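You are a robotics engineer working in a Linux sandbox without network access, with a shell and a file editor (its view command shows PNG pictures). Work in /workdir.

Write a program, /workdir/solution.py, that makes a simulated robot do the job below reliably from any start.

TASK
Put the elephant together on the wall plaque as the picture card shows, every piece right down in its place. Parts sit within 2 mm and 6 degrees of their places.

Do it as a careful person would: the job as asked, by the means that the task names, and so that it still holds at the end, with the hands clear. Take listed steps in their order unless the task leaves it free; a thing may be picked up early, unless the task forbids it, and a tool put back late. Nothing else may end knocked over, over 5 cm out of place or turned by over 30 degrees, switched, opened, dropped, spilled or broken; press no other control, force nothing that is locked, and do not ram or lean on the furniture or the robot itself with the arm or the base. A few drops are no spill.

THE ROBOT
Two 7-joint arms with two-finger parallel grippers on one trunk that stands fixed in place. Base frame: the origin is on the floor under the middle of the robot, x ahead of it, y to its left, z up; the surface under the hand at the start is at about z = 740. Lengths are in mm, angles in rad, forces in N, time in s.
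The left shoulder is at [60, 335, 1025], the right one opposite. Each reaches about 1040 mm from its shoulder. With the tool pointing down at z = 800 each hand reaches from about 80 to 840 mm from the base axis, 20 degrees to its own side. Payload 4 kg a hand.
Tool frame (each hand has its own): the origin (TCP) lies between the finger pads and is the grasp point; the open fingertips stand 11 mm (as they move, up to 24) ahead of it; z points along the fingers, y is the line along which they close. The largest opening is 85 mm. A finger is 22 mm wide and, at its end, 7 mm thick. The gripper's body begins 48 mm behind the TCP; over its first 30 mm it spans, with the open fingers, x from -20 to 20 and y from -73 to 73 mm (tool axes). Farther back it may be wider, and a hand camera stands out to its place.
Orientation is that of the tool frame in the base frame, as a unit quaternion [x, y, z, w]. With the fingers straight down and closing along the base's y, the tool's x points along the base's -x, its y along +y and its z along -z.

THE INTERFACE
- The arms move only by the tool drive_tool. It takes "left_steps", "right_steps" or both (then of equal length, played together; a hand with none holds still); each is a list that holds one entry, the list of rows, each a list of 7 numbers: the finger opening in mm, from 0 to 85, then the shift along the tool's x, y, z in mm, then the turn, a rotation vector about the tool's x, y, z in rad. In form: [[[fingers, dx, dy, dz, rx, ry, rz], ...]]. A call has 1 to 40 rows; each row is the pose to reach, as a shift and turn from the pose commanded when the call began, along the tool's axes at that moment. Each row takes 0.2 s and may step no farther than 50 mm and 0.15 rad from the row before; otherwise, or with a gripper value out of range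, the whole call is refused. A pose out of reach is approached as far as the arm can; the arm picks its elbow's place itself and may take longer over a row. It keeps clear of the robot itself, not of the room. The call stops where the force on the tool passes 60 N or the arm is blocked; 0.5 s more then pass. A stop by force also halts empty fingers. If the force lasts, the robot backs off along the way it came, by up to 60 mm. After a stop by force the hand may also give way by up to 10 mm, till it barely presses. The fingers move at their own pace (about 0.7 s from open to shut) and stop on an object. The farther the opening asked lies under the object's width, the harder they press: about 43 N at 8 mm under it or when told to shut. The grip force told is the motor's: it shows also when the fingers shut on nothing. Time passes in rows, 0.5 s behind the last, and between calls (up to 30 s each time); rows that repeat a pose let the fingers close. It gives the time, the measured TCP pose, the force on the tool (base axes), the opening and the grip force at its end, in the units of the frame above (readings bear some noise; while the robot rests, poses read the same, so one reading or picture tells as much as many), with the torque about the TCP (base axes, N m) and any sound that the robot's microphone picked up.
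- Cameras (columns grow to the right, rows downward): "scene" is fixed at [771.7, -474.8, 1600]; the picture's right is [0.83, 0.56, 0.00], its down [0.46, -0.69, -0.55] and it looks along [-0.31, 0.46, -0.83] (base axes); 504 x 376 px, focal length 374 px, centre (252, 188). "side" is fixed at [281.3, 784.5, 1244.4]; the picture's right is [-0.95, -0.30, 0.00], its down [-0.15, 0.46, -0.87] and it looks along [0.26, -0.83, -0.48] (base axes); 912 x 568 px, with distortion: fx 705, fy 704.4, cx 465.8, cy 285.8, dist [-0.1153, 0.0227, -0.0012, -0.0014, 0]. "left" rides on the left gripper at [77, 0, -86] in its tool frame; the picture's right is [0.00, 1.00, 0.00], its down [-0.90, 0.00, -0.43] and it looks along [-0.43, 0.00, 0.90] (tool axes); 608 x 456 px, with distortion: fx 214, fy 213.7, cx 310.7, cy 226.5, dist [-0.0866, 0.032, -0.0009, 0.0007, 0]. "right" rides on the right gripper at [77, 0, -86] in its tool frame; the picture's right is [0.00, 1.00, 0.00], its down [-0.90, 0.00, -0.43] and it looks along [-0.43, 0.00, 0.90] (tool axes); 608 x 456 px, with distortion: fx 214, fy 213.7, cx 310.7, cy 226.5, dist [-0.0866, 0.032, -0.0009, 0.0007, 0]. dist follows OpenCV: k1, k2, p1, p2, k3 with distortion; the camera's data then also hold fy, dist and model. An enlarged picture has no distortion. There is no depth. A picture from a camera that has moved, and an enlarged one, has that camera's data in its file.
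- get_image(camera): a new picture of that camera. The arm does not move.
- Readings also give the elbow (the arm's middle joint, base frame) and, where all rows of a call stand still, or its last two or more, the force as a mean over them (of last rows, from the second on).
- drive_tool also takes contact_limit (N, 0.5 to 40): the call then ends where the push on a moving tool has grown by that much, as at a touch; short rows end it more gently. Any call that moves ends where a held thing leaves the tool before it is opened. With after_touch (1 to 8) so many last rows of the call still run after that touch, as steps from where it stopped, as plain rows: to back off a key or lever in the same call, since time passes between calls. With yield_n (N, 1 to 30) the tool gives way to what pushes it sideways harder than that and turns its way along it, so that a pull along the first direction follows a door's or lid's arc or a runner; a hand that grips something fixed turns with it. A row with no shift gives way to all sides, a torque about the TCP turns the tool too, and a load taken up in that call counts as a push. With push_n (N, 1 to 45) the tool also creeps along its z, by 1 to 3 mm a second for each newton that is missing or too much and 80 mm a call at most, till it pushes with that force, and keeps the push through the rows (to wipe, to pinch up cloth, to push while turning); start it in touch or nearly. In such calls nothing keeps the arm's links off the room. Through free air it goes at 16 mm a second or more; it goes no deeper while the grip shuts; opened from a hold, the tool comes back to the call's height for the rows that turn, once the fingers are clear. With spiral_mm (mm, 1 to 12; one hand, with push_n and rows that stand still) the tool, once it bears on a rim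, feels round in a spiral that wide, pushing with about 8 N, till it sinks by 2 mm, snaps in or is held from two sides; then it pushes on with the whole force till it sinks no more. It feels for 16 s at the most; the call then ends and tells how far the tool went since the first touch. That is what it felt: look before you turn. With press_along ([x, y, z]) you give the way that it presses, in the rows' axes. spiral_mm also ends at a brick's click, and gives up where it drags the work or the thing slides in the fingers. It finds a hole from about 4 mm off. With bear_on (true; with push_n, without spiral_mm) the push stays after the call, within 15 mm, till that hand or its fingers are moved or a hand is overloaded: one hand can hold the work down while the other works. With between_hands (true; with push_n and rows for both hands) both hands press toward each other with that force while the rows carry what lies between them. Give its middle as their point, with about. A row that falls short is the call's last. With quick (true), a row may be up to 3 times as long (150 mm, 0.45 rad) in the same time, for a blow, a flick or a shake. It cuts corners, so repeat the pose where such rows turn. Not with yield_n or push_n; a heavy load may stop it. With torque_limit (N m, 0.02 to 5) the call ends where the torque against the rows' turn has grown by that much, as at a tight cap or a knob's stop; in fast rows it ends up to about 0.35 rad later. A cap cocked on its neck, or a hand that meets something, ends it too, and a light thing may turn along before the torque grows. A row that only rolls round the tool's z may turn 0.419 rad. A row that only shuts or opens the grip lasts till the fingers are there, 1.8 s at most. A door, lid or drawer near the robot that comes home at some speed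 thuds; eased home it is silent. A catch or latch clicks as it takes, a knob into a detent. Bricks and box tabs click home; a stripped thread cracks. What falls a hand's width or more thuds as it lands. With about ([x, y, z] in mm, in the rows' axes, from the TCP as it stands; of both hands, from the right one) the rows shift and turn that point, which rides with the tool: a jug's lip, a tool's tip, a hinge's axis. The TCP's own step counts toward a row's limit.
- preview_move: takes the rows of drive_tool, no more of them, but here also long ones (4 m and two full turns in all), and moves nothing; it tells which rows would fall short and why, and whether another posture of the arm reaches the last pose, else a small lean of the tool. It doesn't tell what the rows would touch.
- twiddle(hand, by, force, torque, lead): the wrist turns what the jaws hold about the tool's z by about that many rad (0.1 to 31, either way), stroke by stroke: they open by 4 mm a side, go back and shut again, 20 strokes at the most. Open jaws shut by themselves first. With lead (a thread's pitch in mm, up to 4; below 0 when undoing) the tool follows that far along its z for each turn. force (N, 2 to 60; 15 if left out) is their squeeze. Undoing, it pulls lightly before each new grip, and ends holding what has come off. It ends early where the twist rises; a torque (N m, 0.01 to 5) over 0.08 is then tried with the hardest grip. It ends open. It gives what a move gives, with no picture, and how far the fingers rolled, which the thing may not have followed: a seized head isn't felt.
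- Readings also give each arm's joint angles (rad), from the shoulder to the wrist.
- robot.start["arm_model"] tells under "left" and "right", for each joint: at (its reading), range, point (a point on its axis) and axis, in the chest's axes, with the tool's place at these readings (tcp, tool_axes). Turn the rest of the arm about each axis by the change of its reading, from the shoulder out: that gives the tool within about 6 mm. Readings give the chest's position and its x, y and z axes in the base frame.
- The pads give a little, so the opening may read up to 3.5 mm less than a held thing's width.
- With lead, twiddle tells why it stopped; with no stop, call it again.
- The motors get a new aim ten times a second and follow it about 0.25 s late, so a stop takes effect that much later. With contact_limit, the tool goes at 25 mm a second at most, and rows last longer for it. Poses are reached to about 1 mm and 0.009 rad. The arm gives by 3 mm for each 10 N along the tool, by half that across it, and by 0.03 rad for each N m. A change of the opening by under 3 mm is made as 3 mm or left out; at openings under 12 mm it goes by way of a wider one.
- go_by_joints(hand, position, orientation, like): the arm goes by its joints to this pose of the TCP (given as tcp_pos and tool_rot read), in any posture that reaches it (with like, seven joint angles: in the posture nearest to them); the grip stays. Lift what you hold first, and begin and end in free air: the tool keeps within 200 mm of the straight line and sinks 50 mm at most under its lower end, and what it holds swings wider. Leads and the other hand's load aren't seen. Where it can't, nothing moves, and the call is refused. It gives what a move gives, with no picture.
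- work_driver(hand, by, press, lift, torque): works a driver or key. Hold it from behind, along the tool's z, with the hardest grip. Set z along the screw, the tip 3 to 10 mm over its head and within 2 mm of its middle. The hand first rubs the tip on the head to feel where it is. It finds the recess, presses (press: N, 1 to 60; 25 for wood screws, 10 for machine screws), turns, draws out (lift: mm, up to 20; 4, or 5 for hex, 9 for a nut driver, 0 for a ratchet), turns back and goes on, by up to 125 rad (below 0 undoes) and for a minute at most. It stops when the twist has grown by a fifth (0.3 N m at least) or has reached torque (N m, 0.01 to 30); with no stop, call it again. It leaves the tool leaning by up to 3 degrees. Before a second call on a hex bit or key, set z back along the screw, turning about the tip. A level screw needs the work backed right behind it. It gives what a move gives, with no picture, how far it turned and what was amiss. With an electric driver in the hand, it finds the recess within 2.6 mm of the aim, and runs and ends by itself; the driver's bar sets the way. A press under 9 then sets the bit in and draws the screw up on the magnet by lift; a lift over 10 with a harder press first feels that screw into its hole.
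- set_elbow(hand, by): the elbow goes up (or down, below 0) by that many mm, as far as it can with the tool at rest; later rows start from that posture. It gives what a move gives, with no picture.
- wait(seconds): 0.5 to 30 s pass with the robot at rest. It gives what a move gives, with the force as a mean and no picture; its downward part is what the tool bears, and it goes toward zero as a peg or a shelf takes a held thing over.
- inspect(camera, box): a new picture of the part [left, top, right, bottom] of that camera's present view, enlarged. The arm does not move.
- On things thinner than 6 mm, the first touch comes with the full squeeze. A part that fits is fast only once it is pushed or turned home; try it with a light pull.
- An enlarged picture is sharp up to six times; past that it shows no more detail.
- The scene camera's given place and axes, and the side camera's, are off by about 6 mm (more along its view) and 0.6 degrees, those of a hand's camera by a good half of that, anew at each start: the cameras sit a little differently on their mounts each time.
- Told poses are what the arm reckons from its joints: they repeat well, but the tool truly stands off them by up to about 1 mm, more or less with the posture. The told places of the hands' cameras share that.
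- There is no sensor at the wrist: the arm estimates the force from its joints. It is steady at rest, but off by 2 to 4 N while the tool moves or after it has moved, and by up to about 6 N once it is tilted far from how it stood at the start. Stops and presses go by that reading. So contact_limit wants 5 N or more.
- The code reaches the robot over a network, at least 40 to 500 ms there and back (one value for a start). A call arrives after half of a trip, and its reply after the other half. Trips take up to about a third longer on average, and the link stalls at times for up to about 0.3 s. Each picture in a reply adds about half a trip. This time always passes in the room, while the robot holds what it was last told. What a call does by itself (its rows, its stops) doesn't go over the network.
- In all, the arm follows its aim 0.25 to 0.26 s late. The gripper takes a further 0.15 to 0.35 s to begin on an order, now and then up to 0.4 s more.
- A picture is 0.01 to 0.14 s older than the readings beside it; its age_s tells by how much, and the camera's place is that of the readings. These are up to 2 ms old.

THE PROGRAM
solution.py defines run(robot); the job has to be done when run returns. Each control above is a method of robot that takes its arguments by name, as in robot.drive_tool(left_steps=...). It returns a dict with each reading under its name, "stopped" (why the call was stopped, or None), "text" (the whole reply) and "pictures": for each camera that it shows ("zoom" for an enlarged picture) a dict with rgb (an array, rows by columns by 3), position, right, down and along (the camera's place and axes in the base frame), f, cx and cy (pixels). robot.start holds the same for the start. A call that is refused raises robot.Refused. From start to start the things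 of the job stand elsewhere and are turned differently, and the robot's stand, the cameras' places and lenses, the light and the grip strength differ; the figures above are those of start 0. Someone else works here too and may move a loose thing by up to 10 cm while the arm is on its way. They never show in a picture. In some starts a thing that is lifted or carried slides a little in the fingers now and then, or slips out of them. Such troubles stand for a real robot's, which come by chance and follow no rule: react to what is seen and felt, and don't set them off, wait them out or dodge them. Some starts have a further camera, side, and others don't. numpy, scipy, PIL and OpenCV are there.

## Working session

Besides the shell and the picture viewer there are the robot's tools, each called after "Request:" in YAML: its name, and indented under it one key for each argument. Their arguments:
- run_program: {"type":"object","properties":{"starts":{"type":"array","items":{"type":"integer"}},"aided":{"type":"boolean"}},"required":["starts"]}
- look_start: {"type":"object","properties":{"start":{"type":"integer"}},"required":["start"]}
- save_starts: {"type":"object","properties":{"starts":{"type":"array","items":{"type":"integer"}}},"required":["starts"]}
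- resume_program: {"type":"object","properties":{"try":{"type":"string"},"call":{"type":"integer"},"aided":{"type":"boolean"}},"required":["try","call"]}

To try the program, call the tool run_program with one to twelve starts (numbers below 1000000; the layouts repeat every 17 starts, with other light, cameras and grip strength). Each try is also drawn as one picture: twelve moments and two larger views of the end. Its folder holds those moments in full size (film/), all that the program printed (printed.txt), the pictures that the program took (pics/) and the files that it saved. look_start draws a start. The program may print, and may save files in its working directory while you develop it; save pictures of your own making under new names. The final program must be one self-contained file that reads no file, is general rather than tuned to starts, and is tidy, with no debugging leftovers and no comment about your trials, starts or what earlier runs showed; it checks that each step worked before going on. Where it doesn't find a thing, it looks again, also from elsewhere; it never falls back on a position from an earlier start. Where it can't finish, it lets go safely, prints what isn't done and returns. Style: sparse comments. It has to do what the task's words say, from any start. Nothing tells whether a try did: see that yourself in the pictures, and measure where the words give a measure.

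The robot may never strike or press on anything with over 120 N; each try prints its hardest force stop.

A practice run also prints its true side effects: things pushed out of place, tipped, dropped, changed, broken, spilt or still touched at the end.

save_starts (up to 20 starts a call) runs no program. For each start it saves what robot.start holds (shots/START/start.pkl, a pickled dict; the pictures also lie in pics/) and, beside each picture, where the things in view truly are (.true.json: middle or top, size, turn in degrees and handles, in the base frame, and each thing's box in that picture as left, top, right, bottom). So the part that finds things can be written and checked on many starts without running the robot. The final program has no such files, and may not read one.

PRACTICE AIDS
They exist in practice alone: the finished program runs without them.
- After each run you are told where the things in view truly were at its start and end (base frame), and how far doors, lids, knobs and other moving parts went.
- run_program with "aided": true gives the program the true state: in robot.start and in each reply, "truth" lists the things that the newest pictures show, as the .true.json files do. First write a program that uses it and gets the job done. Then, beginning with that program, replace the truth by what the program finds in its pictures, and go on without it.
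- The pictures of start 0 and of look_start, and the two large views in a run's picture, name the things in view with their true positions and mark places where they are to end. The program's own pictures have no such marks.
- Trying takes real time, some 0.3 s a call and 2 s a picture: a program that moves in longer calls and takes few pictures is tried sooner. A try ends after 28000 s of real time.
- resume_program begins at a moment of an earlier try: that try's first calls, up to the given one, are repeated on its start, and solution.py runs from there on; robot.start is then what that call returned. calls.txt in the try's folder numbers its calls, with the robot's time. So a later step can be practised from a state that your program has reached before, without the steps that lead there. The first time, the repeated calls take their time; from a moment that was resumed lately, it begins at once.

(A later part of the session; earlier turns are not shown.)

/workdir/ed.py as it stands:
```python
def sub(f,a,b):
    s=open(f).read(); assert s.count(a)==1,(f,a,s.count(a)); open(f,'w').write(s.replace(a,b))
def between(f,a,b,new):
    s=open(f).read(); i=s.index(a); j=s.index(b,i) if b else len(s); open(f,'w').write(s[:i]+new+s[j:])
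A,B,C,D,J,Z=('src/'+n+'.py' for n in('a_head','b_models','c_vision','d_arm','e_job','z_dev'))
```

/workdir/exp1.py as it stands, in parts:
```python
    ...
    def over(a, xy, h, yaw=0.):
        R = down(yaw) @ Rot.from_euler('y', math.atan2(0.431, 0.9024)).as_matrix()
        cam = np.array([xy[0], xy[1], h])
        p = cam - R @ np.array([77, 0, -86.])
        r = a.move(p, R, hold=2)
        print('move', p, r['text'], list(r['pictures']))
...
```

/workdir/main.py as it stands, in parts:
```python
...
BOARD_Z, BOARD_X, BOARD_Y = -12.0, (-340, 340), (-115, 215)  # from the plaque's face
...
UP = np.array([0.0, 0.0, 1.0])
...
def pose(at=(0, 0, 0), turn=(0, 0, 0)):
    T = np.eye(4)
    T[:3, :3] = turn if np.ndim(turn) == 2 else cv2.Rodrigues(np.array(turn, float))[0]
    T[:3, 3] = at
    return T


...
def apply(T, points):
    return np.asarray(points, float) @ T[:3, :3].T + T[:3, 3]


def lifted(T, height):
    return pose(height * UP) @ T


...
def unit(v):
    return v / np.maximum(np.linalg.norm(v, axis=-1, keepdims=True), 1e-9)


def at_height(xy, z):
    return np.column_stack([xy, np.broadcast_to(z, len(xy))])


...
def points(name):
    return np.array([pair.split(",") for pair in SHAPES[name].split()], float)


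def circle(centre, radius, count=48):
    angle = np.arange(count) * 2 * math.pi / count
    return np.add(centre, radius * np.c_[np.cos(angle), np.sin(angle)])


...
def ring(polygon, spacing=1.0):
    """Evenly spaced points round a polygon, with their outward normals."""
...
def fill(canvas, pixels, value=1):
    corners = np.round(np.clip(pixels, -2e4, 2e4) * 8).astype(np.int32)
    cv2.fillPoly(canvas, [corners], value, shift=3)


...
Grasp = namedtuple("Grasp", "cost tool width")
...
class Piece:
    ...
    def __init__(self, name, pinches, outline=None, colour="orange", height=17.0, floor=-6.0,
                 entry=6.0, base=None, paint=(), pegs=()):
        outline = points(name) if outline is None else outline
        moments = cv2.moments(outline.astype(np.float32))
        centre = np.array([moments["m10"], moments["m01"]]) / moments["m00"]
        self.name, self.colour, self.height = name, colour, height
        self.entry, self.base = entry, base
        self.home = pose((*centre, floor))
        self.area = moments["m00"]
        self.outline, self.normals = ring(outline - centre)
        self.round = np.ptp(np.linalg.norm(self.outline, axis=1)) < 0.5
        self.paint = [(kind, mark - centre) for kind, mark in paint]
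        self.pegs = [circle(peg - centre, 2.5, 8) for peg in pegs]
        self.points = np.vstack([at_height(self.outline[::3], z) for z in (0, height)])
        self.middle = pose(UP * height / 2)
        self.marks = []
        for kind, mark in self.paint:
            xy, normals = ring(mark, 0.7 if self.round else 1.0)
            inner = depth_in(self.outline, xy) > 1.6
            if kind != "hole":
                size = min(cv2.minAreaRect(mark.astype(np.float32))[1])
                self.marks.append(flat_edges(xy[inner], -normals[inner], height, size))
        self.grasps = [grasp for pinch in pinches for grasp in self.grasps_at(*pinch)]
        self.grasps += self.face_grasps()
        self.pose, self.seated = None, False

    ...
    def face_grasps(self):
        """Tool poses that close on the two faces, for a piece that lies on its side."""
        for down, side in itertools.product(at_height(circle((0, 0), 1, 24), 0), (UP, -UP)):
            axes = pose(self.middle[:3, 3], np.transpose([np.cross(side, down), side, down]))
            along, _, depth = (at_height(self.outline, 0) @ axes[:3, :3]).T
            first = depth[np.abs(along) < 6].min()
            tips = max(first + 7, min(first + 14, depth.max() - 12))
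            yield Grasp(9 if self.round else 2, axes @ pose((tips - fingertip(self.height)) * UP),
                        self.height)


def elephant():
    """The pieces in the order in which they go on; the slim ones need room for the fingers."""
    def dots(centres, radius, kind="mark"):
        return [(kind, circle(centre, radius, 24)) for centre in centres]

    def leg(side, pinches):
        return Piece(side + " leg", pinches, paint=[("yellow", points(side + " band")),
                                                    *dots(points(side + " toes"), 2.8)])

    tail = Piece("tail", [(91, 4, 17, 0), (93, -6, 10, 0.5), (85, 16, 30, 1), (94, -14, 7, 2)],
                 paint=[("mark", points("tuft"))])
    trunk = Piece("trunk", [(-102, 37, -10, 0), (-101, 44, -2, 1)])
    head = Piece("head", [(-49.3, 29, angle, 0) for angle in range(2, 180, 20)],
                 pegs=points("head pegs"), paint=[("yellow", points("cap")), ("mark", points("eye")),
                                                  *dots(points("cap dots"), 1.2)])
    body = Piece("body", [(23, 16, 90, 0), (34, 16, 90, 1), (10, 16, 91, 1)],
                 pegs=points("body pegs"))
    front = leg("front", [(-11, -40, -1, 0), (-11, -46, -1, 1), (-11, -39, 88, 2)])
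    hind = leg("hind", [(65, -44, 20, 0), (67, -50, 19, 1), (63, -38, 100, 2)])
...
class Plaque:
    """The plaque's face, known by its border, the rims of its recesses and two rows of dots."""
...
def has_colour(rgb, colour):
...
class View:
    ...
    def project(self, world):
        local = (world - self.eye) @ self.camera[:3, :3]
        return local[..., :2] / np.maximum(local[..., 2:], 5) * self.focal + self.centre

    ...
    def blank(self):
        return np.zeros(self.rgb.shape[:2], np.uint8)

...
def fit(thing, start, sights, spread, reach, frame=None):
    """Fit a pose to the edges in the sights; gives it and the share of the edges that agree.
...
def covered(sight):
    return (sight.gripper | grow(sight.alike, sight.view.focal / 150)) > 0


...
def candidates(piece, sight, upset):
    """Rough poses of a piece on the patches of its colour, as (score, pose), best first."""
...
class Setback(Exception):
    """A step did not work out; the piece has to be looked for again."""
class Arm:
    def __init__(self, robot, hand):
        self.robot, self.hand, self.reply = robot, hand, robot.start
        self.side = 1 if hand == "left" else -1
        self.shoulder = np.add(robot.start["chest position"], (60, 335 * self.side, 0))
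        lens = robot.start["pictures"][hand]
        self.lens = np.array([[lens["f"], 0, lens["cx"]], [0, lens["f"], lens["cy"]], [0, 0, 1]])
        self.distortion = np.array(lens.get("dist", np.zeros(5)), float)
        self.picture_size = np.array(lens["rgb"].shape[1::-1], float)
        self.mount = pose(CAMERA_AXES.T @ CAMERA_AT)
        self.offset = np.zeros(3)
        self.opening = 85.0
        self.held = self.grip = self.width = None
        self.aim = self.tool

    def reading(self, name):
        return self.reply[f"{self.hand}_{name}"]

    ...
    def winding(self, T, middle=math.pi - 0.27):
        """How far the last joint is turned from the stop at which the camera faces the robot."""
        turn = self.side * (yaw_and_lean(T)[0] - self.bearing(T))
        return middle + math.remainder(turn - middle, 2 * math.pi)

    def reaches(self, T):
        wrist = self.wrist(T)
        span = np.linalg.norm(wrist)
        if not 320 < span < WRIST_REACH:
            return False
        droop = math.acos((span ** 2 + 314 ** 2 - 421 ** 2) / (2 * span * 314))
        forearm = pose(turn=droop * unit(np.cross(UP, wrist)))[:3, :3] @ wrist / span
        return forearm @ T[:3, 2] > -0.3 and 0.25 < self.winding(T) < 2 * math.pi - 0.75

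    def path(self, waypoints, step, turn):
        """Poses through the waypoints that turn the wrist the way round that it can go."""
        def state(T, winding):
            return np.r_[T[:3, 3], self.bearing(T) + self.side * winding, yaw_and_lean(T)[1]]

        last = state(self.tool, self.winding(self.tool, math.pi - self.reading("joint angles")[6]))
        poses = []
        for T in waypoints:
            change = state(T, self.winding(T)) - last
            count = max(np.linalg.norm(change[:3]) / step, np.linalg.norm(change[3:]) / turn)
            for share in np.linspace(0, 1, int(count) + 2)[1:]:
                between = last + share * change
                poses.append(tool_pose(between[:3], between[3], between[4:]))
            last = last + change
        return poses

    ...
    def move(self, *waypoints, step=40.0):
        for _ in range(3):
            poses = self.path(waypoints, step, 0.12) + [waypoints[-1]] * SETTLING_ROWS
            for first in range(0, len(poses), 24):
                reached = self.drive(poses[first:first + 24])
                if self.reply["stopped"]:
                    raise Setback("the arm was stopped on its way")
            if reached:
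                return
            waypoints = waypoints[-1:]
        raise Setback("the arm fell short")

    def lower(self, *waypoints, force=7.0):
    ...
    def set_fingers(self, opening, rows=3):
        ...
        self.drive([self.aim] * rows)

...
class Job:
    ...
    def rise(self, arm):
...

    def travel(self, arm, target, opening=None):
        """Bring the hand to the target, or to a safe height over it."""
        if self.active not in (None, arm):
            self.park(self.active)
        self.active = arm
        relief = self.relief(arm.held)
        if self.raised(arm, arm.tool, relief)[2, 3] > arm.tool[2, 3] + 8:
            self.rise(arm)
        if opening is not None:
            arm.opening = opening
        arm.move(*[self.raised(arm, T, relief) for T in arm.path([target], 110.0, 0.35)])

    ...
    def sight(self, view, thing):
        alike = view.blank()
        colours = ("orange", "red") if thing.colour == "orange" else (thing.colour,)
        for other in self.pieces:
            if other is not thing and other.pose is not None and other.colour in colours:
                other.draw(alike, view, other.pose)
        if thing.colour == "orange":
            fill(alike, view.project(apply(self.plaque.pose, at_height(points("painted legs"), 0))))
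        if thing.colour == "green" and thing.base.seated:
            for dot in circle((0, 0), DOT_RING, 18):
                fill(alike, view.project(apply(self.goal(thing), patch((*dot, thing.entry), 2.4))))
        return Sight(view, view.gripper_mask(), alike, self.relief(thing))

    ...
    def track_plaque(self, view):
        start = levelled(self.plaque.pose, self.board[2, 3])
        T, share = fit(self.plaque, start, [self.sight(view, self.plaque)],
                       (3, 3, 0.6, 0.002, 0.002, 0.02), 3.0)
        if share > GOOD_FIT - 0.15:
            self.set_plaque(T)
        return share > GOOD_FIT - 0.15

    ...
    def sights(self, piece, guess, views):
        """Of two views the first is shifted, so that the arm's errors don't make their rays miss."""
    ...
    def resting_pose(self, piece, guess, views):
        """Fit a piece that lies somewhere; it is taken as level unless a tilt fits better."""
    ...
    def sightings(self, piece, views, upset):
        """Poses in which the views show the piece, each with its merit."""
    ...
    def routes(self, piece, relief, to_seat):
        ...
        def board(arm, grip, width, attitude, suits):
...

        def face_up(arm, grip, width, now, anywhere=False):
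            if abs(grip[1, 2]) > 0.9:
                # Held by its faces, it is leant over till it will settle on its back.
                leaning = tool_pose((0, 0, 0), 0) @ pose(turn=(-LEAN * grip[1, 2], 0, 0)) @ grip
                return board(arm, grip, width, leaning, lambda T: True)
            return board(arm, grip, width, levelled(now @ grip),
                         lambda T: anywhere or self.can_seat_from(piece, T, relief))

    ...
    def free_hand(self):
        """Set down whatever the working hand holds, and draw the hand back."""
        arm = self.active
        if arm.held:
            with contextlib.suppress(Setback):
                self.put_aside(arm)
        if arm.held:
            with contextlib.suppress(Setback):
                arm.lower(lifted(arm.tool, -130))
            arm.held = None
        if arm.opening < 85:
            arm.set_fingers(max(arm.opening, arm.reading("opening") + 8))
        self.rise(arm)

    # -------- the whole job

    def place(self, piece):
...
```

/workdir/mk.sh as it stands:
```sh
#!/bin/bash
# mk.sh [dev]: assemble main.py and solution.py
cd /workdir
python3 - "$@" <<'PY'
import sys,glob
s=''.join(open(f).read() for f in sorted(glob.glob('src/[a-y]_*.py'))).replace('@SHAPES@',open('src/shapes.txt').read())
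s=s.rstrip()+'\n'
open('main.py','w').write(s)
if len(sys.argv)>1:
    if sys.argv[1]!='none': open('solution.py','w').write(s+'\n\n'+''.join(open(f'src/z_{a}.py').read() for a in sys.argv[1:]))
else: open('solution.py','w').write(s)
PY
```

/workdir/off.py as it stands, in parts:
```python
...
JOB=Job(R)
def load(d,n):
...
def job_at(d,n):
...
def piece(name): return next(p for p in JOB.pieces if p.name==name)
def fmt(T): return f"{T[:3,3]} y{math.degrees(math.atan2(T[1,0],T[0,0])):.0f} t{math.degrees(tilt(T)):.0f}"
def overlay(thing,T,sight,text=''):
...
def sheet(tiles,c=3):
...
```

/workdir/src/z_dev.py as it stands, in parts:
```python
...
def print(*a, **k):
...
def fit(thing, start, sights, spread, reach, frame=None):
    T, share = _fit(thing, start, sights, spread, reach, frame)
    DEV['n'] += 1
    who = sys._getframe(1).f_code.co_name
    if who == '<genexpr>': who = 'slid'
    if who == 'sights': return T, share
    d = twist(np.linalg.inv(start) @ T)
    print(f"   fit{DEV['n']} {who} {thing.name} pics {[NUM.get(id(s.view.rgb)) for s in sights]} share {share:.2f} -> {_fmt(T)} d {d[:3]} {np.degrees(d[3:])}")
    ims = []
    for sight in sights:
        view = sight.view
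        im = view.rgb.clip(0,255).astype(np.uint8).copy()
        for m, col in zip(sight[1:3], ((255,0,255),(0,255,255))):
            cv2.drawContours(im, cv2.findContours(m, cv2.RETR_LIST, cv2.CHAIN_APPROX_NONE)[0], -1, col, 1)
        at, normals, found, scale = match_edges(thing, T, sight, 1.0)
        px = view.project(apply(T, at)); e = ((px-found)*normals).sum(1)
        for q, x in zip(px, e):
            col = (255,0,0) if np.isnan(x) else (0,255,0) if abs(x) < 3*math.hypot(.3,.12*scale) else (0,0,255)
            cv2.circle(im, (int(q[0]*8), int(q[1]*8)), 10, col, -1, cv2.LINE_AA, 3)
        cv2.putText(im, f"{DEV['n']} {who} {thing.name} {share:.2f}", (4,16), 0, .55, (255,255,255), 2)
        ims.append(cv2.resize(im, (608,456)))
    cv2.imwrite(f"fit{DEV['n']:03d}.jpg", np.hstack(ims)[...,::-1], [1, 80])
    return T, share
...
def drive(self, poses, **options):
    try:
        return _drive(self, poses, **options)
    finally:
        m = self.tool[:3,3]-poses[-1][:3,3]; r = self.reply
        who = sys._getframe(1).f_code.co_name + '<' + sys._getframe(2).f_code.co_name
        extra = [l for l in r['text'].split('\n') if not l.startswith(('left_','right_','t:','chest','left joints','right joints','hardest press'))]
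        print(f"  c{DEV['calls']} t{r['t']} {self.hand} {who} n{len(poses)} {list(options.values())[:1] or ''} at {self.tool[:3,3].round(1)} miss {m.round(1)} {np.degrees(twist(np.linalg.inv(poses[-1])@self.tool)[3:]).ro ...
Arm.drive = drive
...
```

View /workdir/v/ov.png

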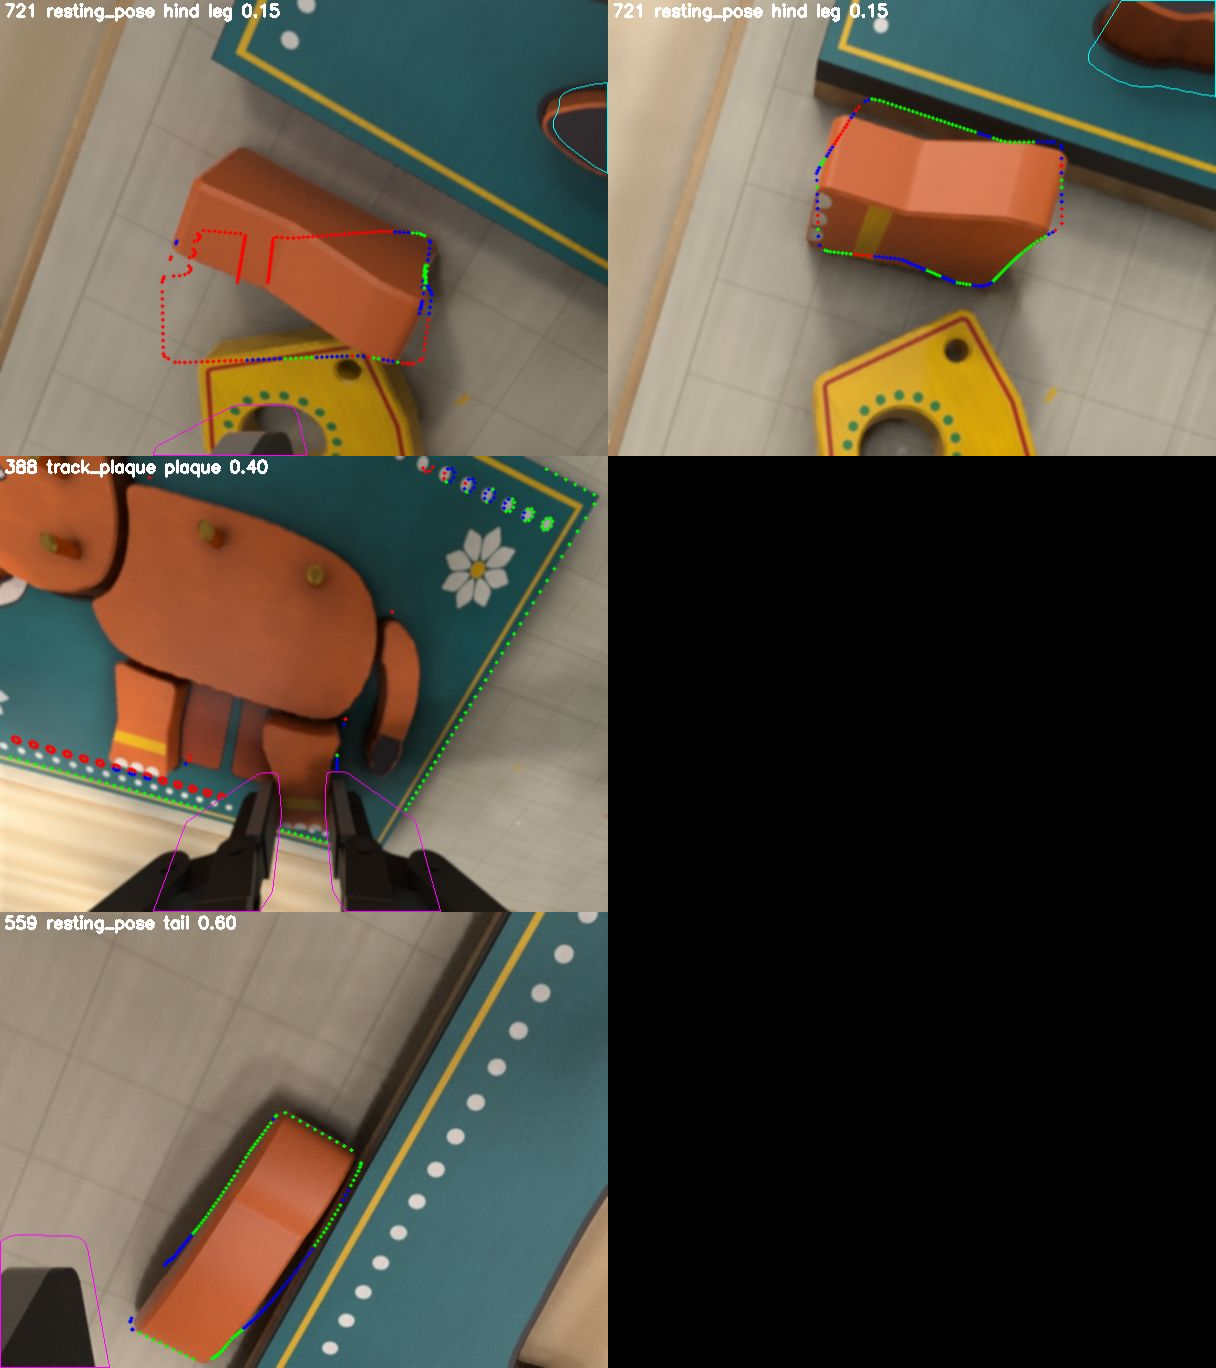

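```bash
cd /workdir; cat > e11.py <<'E'
from ed import *
between(D,"        droop = math.acos","    def path(",'''        droop = math.acos((span ** 2 + 314 ** 2 - 421 ** 2) / (2 * span * 314))
        hinge = unit(np.cross(UP, wrist))
        forearm = pose(turn=droop * hinge)[:3, :3] @ wrist / span
        # A hand that is not bent down from the forearm would make the wrist flip over.
        return (forearm @ T[:3, 2] > -0.3 and np.cross(hinge, forearm) @ T[:3, 2] > 0.2
                and 0.25 < self.winding(T) < 2 * math.pi - 0.75)

''')
sub(D,"        self.aim = self.tool\n\n    def reading","        self.aim, self.cramped = self.tool, False\n\n    def reading")
sub(D,'''        raise Setback("the arm fell short")
''','''        self.cramped = True
        raise Setback("the arm fell short")

    def uncramp(self):
        """Go back to the posture of the start, by the joints."""
        with contextlib.suppress(Setback):
            self.move(lifted(self.tool, 120))
        position, orientation, joints = (list(self.robot.start[f"{self.hand}_{name}"])
                                         for name in ("tcp_pos", "tool_rot", "joint angles"))
        self.reply = self.robot.go_by_joints(hand=self.hand, position=position,
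                                             orientation=orientation, like=joints)
        self.aim, self.cramped = self.tool, False
''')
sub(J,'''            arm.set_fingers(max(arm.opening, arm.reading("opening") + 8))
        self.rise(arm)
''','''            arm.set_fingers(max(arm.opening, arm.reading("opening") + 8))
        if arm.cramped:
            arm.uncramp()
        self.rise(arm)
''')
sub(J,"arm.path([target], 110.0, 0.35)])","arm.path([target], 110.0, 0.35)],\n                 step=25.0 if arm.held else 40.0)")
sub(B,'''(85, 16, 30, 1), (94, -14, 7, 2)],
                 paint''','''(85, 16, 30, 1), (94, -14, 7, 2),
                          (85, 2, 113, 3), (88, 3, 113, 3.5), (91, 4, 113, 4)],
                 paint''')
sub(B,"        self.paint = [(kind","        self.broad = (self.outline @ circle((0, 0), 1).T).max(0).min() > 0.6 * height\n        self.paint = [(kind")
sub(J,"return board(arm, grip, width, leaning, lambda T: True)","return board(arm, grip, width, leaning, lambda T: True) if piece.broad else None")
sub(B,"yield Grasp(9 if self.round else 2,","yield Grasp(2 if self.broad else 9,")
sub(J,'''        alike = view.blank()
        colours =''','''        alike = view.blank()
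        if thing.colour == "orange":
            border = ring(Plaque.outline, 10)[0]
            for outline, z, value in ((border, BOARD_Z, 1), (border, 0, 0), (points("painted legs"), 0, 1)):
                fill(alike, view.project(apply(self.plaque.pose, at_height(outline, z))), value)
        colours =''')
sub(J,'''        if thing.colour == "orange":
            fill(alike, view.project(apply(self.plaque.pose, at_height(points("painted legs"), 0))))
''','')
sub(J,'''        T, share = fit(self.plaque, start, [self.sight(view, self.plaque)],
                       (3, 3, 0.6, 0.002, 0.002, 0.02), 3.0)
''','''        sights = [self.sight(view, self.plaque)]
        T, share = max((fit(self.plaque, start, sights, (3, 3, 0.6, 0.002, 0.002, 0.02), reach)
                        for reach in (1.8, 4.0)), key=lambda result: result[1])
''')
sub(Z,"if who == '<genexpr>': who = 'slid'","if who == '<genexpr>': who = sys._getframe(2).f_code.co_name + ('' if thing.name == 'plaque' else '_slid')")
sub(Z,"j7 {self.reading('joint angles')[6]:.1f}","j567 {np.round(self.reading('joint angles')[4:], 1)}")
E
python3 e11.py; ./mk.sh none; cat > t9.py <<'E'
exec(open('off.py').read())
print([(p.name,p.broad) for p in JOB.pieces])
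job,v=job_at('runs/013_start15',85); job.track_plaque(v); print(fmt(job.plaque.pose))
for d,n,name in(('runs/013_start15',97,'hind leg'),('runs/013_start15',124,'hind leg'),('runs/013_start15',141,'hind leg'),('runs/013_start14',29,'tail')):
    job,v=job_at(d,n+1); p=piece(name); p.pose=None
    r=sorted(job.sightings(p,[load(d,n)[1],v],True),key=lambda e:-e[0]); print(d,n,*[f'{e[0]:.2f} {fmt(e[2])};' for e in r[:3]])
E
python3 t9.py; python3 tplan.py
```

```text
[('tail', np.False_), ('trunk', np.True_), ('head', np.True_), ('body', np.True_), ('front leg', np.True_), ('hind leg', np.True_), ('ear', np.True_), ('saddle cloth', np.True_), ('mirror boss', np.False_)]
[640.6  41.1 760.9] y-90 t0
runs/013_start15 97 1.59 [ 585.  -102.1  763.1] y-176 t90;
runs/013_start15 124
runs/013_start15 141
runs/013_start14 29
tail side P0 F90 F90 F90 P0 F90 F90 F90 0.0s
tail over P90 P90 P90 P90 P90 P90 P90 P90 0.0s
trunk side F43 F43 F43 F43 F43 F43 F43 F43 0.0s
trunk over P90 P90 P90 none0 P90 P90 P90 none0 0.0s
head side F43 F43 F43 F43 F43 F43 F43 F43 0.0s
head over P90 P90 P90 P90 P90 P90 P90 P90 0.0s
body side F43 F43 F43 F43 F43 F43 F43 F43 0.0s
body over P90 P90 P90 none0 P90 P90 P90 P90 0.0s
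front leg side F43 F43 F43 F43 F43 F43 F43 F43 0.0s
front leg over P90 P90 P90 P90 P90 P90 P90 P90 0.0s
hind leg side F43 F43 F43 F43 F43 F43 F43 F43 0.0s
hind leg over P90 P90 P90 P90 P90 P90 P90 P90 0.0s
ear side F43 none0 F43 F43 F43 F43 F43 F43 0.0s
ear over P90 P90 P90 P90 P90 P90 P90 P90 0.0s
saddle cloth side F43 F43 F43 F43 F43 F43 F43 F43 0.0s
saddle cloth over P90 P90 P90 P90 P90 P90 P90 P90 0.0s
mirror boss side P90 P90 P90 P90 P90 P0 P90 P90 0.0s
mirror boss over P90 P90 P90 P90 P90 P90 P90 P90 0.0s
```

```bash
cd /workdir; cat > t10.py <<'E'
exec(open('off.py').read())
tiles=[]
for d,n,name,truth in(('runs/013_start15',124,'hind leg',97),('runs/013_start15',141,'hind leg',97),('runs/013_start14',29,'tail',None)):
    if truth:
        job,v=job_at(d,truth+1); p=piece(name); p.pose=None
        G=max(job.sightings(p,[load(d,truth)[1],v],True),key=lambda e:e[0])[2]
    job,v=job_at(d,n+1); p=piece(name); vs=[load(d,n)[1],v]; p.pose=None
    r=[]
    for sc,g in candidates(p,job.sight(v,p),True)[:14]:
        T,s1=job.resting_pose(p,g,[v]); T2,s2=job.resting_pose(p,T,vs); r.append((s2,T2,sc,s1))
    print([(round(e[2],2),round(e[3],2),round(e[0],2)) for e in r])
    if truth: T,s2=job.resting_pose(p,G,vs); print('truth',s2)
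    else: s2,T=max(r,key=lambda e:e[0])[:2]
    for s in job.sights(p,T,vs):
        im=overlay(p,T,s,f'{s2:.2f}').copy(); cv2.drawContours(im,cv2.findContours((has_colour(s.view.rgb,'orange')&~covered(s)).astype(np.uint8),cv2.RETR_LIST,cv2.CHAIN_APPROX_NONE)[0],-1,(255,255,255),1); tiles.append(im)
sheet(tiles,2)
E
python3 t10.py
```

```text
[(0.83, np.float64(0.51), np.float64(0.09)), (0.83, np.float64(0.3), np.float64(0.1)), (0.82, np.float64(0.13), np.float64(0.18)), (0.81, np.float64(0.43), np.float64(0.25)), (0.81, np.float64(0.41), np.float64(0.08)), (0.81, np.float64(0.43), np.float64(0.4)), (0.81, np.float64(0.53), np.float64(0.13)), (0.81, np.float64(0.68), np.float64(0.03)), (0.81, np.float64(0.33), np.float64(0.18)), (0.81, np.float64(0.49), np.float64(0.08)), (0.8, np.float64(0.32), np.float64(0.18)), (0.8, np.float64(0.52), np.float64(0.04)), (0.8, np.float64(0.56), np.float64(0.13)), (0.8, np.float64(0.34), np.float64(0.2))]
truth 0.9540229885057471
[(0.82, np.float64(0.54), np.float64(0.28)), (0.82, np.float64(0.47), np.float64(0.21)), (0.81, np.float64(0.14), np.float64(0.17)), (0.81, np.float64(0.42), np.float64(0.21)), (0.81, np.float64(0.53), np.float64(0.29)), (0.81, np.float64(0.46), np.float64(0.05)), (0.8, np.float64(0.47), np.float64(0.07)), (0.8, np.float64(0.41), np.float64(0.13)), (0.8, np.float64(0.39), np.float64(0.17)), (0.8, np.float64(0.53), np.float64(0.25)), (0.79, np.float64(0.47), np.float64(0.41)), (0.79, np.float64(0.43), np.float64(0.07)), (0.79, np.float64(0.46), np.float64(0.3)), (0.79, np.float64(0.41), np.float64(0.34))]
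truth 0.9261363636363636
[(0.85, np.float64(0.79), np.float64(0.29)), (0.83, np.float64(0.4), np.float64(0.06)), (0.83, np.float64(0.96), np.float64(0.68)), (0.83, np.float64(0.76), np.float64(0.28)), (0.82, np.float64(0.77), np.float64(0.43)), (0.82, np.float64(0.75), np.float64(0.44)), (0.82, np.float64(0.76), np.float64(0.17)), (0.82, np.float64(0.64), np.float64(0.44)), (0.81, np.float64(0.77), np.float64(0.44)), (0.81, np.float64(0.43), np.float64(0.03)), (0.81, np.float64(0.5), np.float64(0.0)), (0.81, np.float64(0.47), np.float64(0.0)), (0.79, np.float64(0.55), np.float64(0.59)), (0.79, np.float64(0.69), np.float64(0.0))]
```

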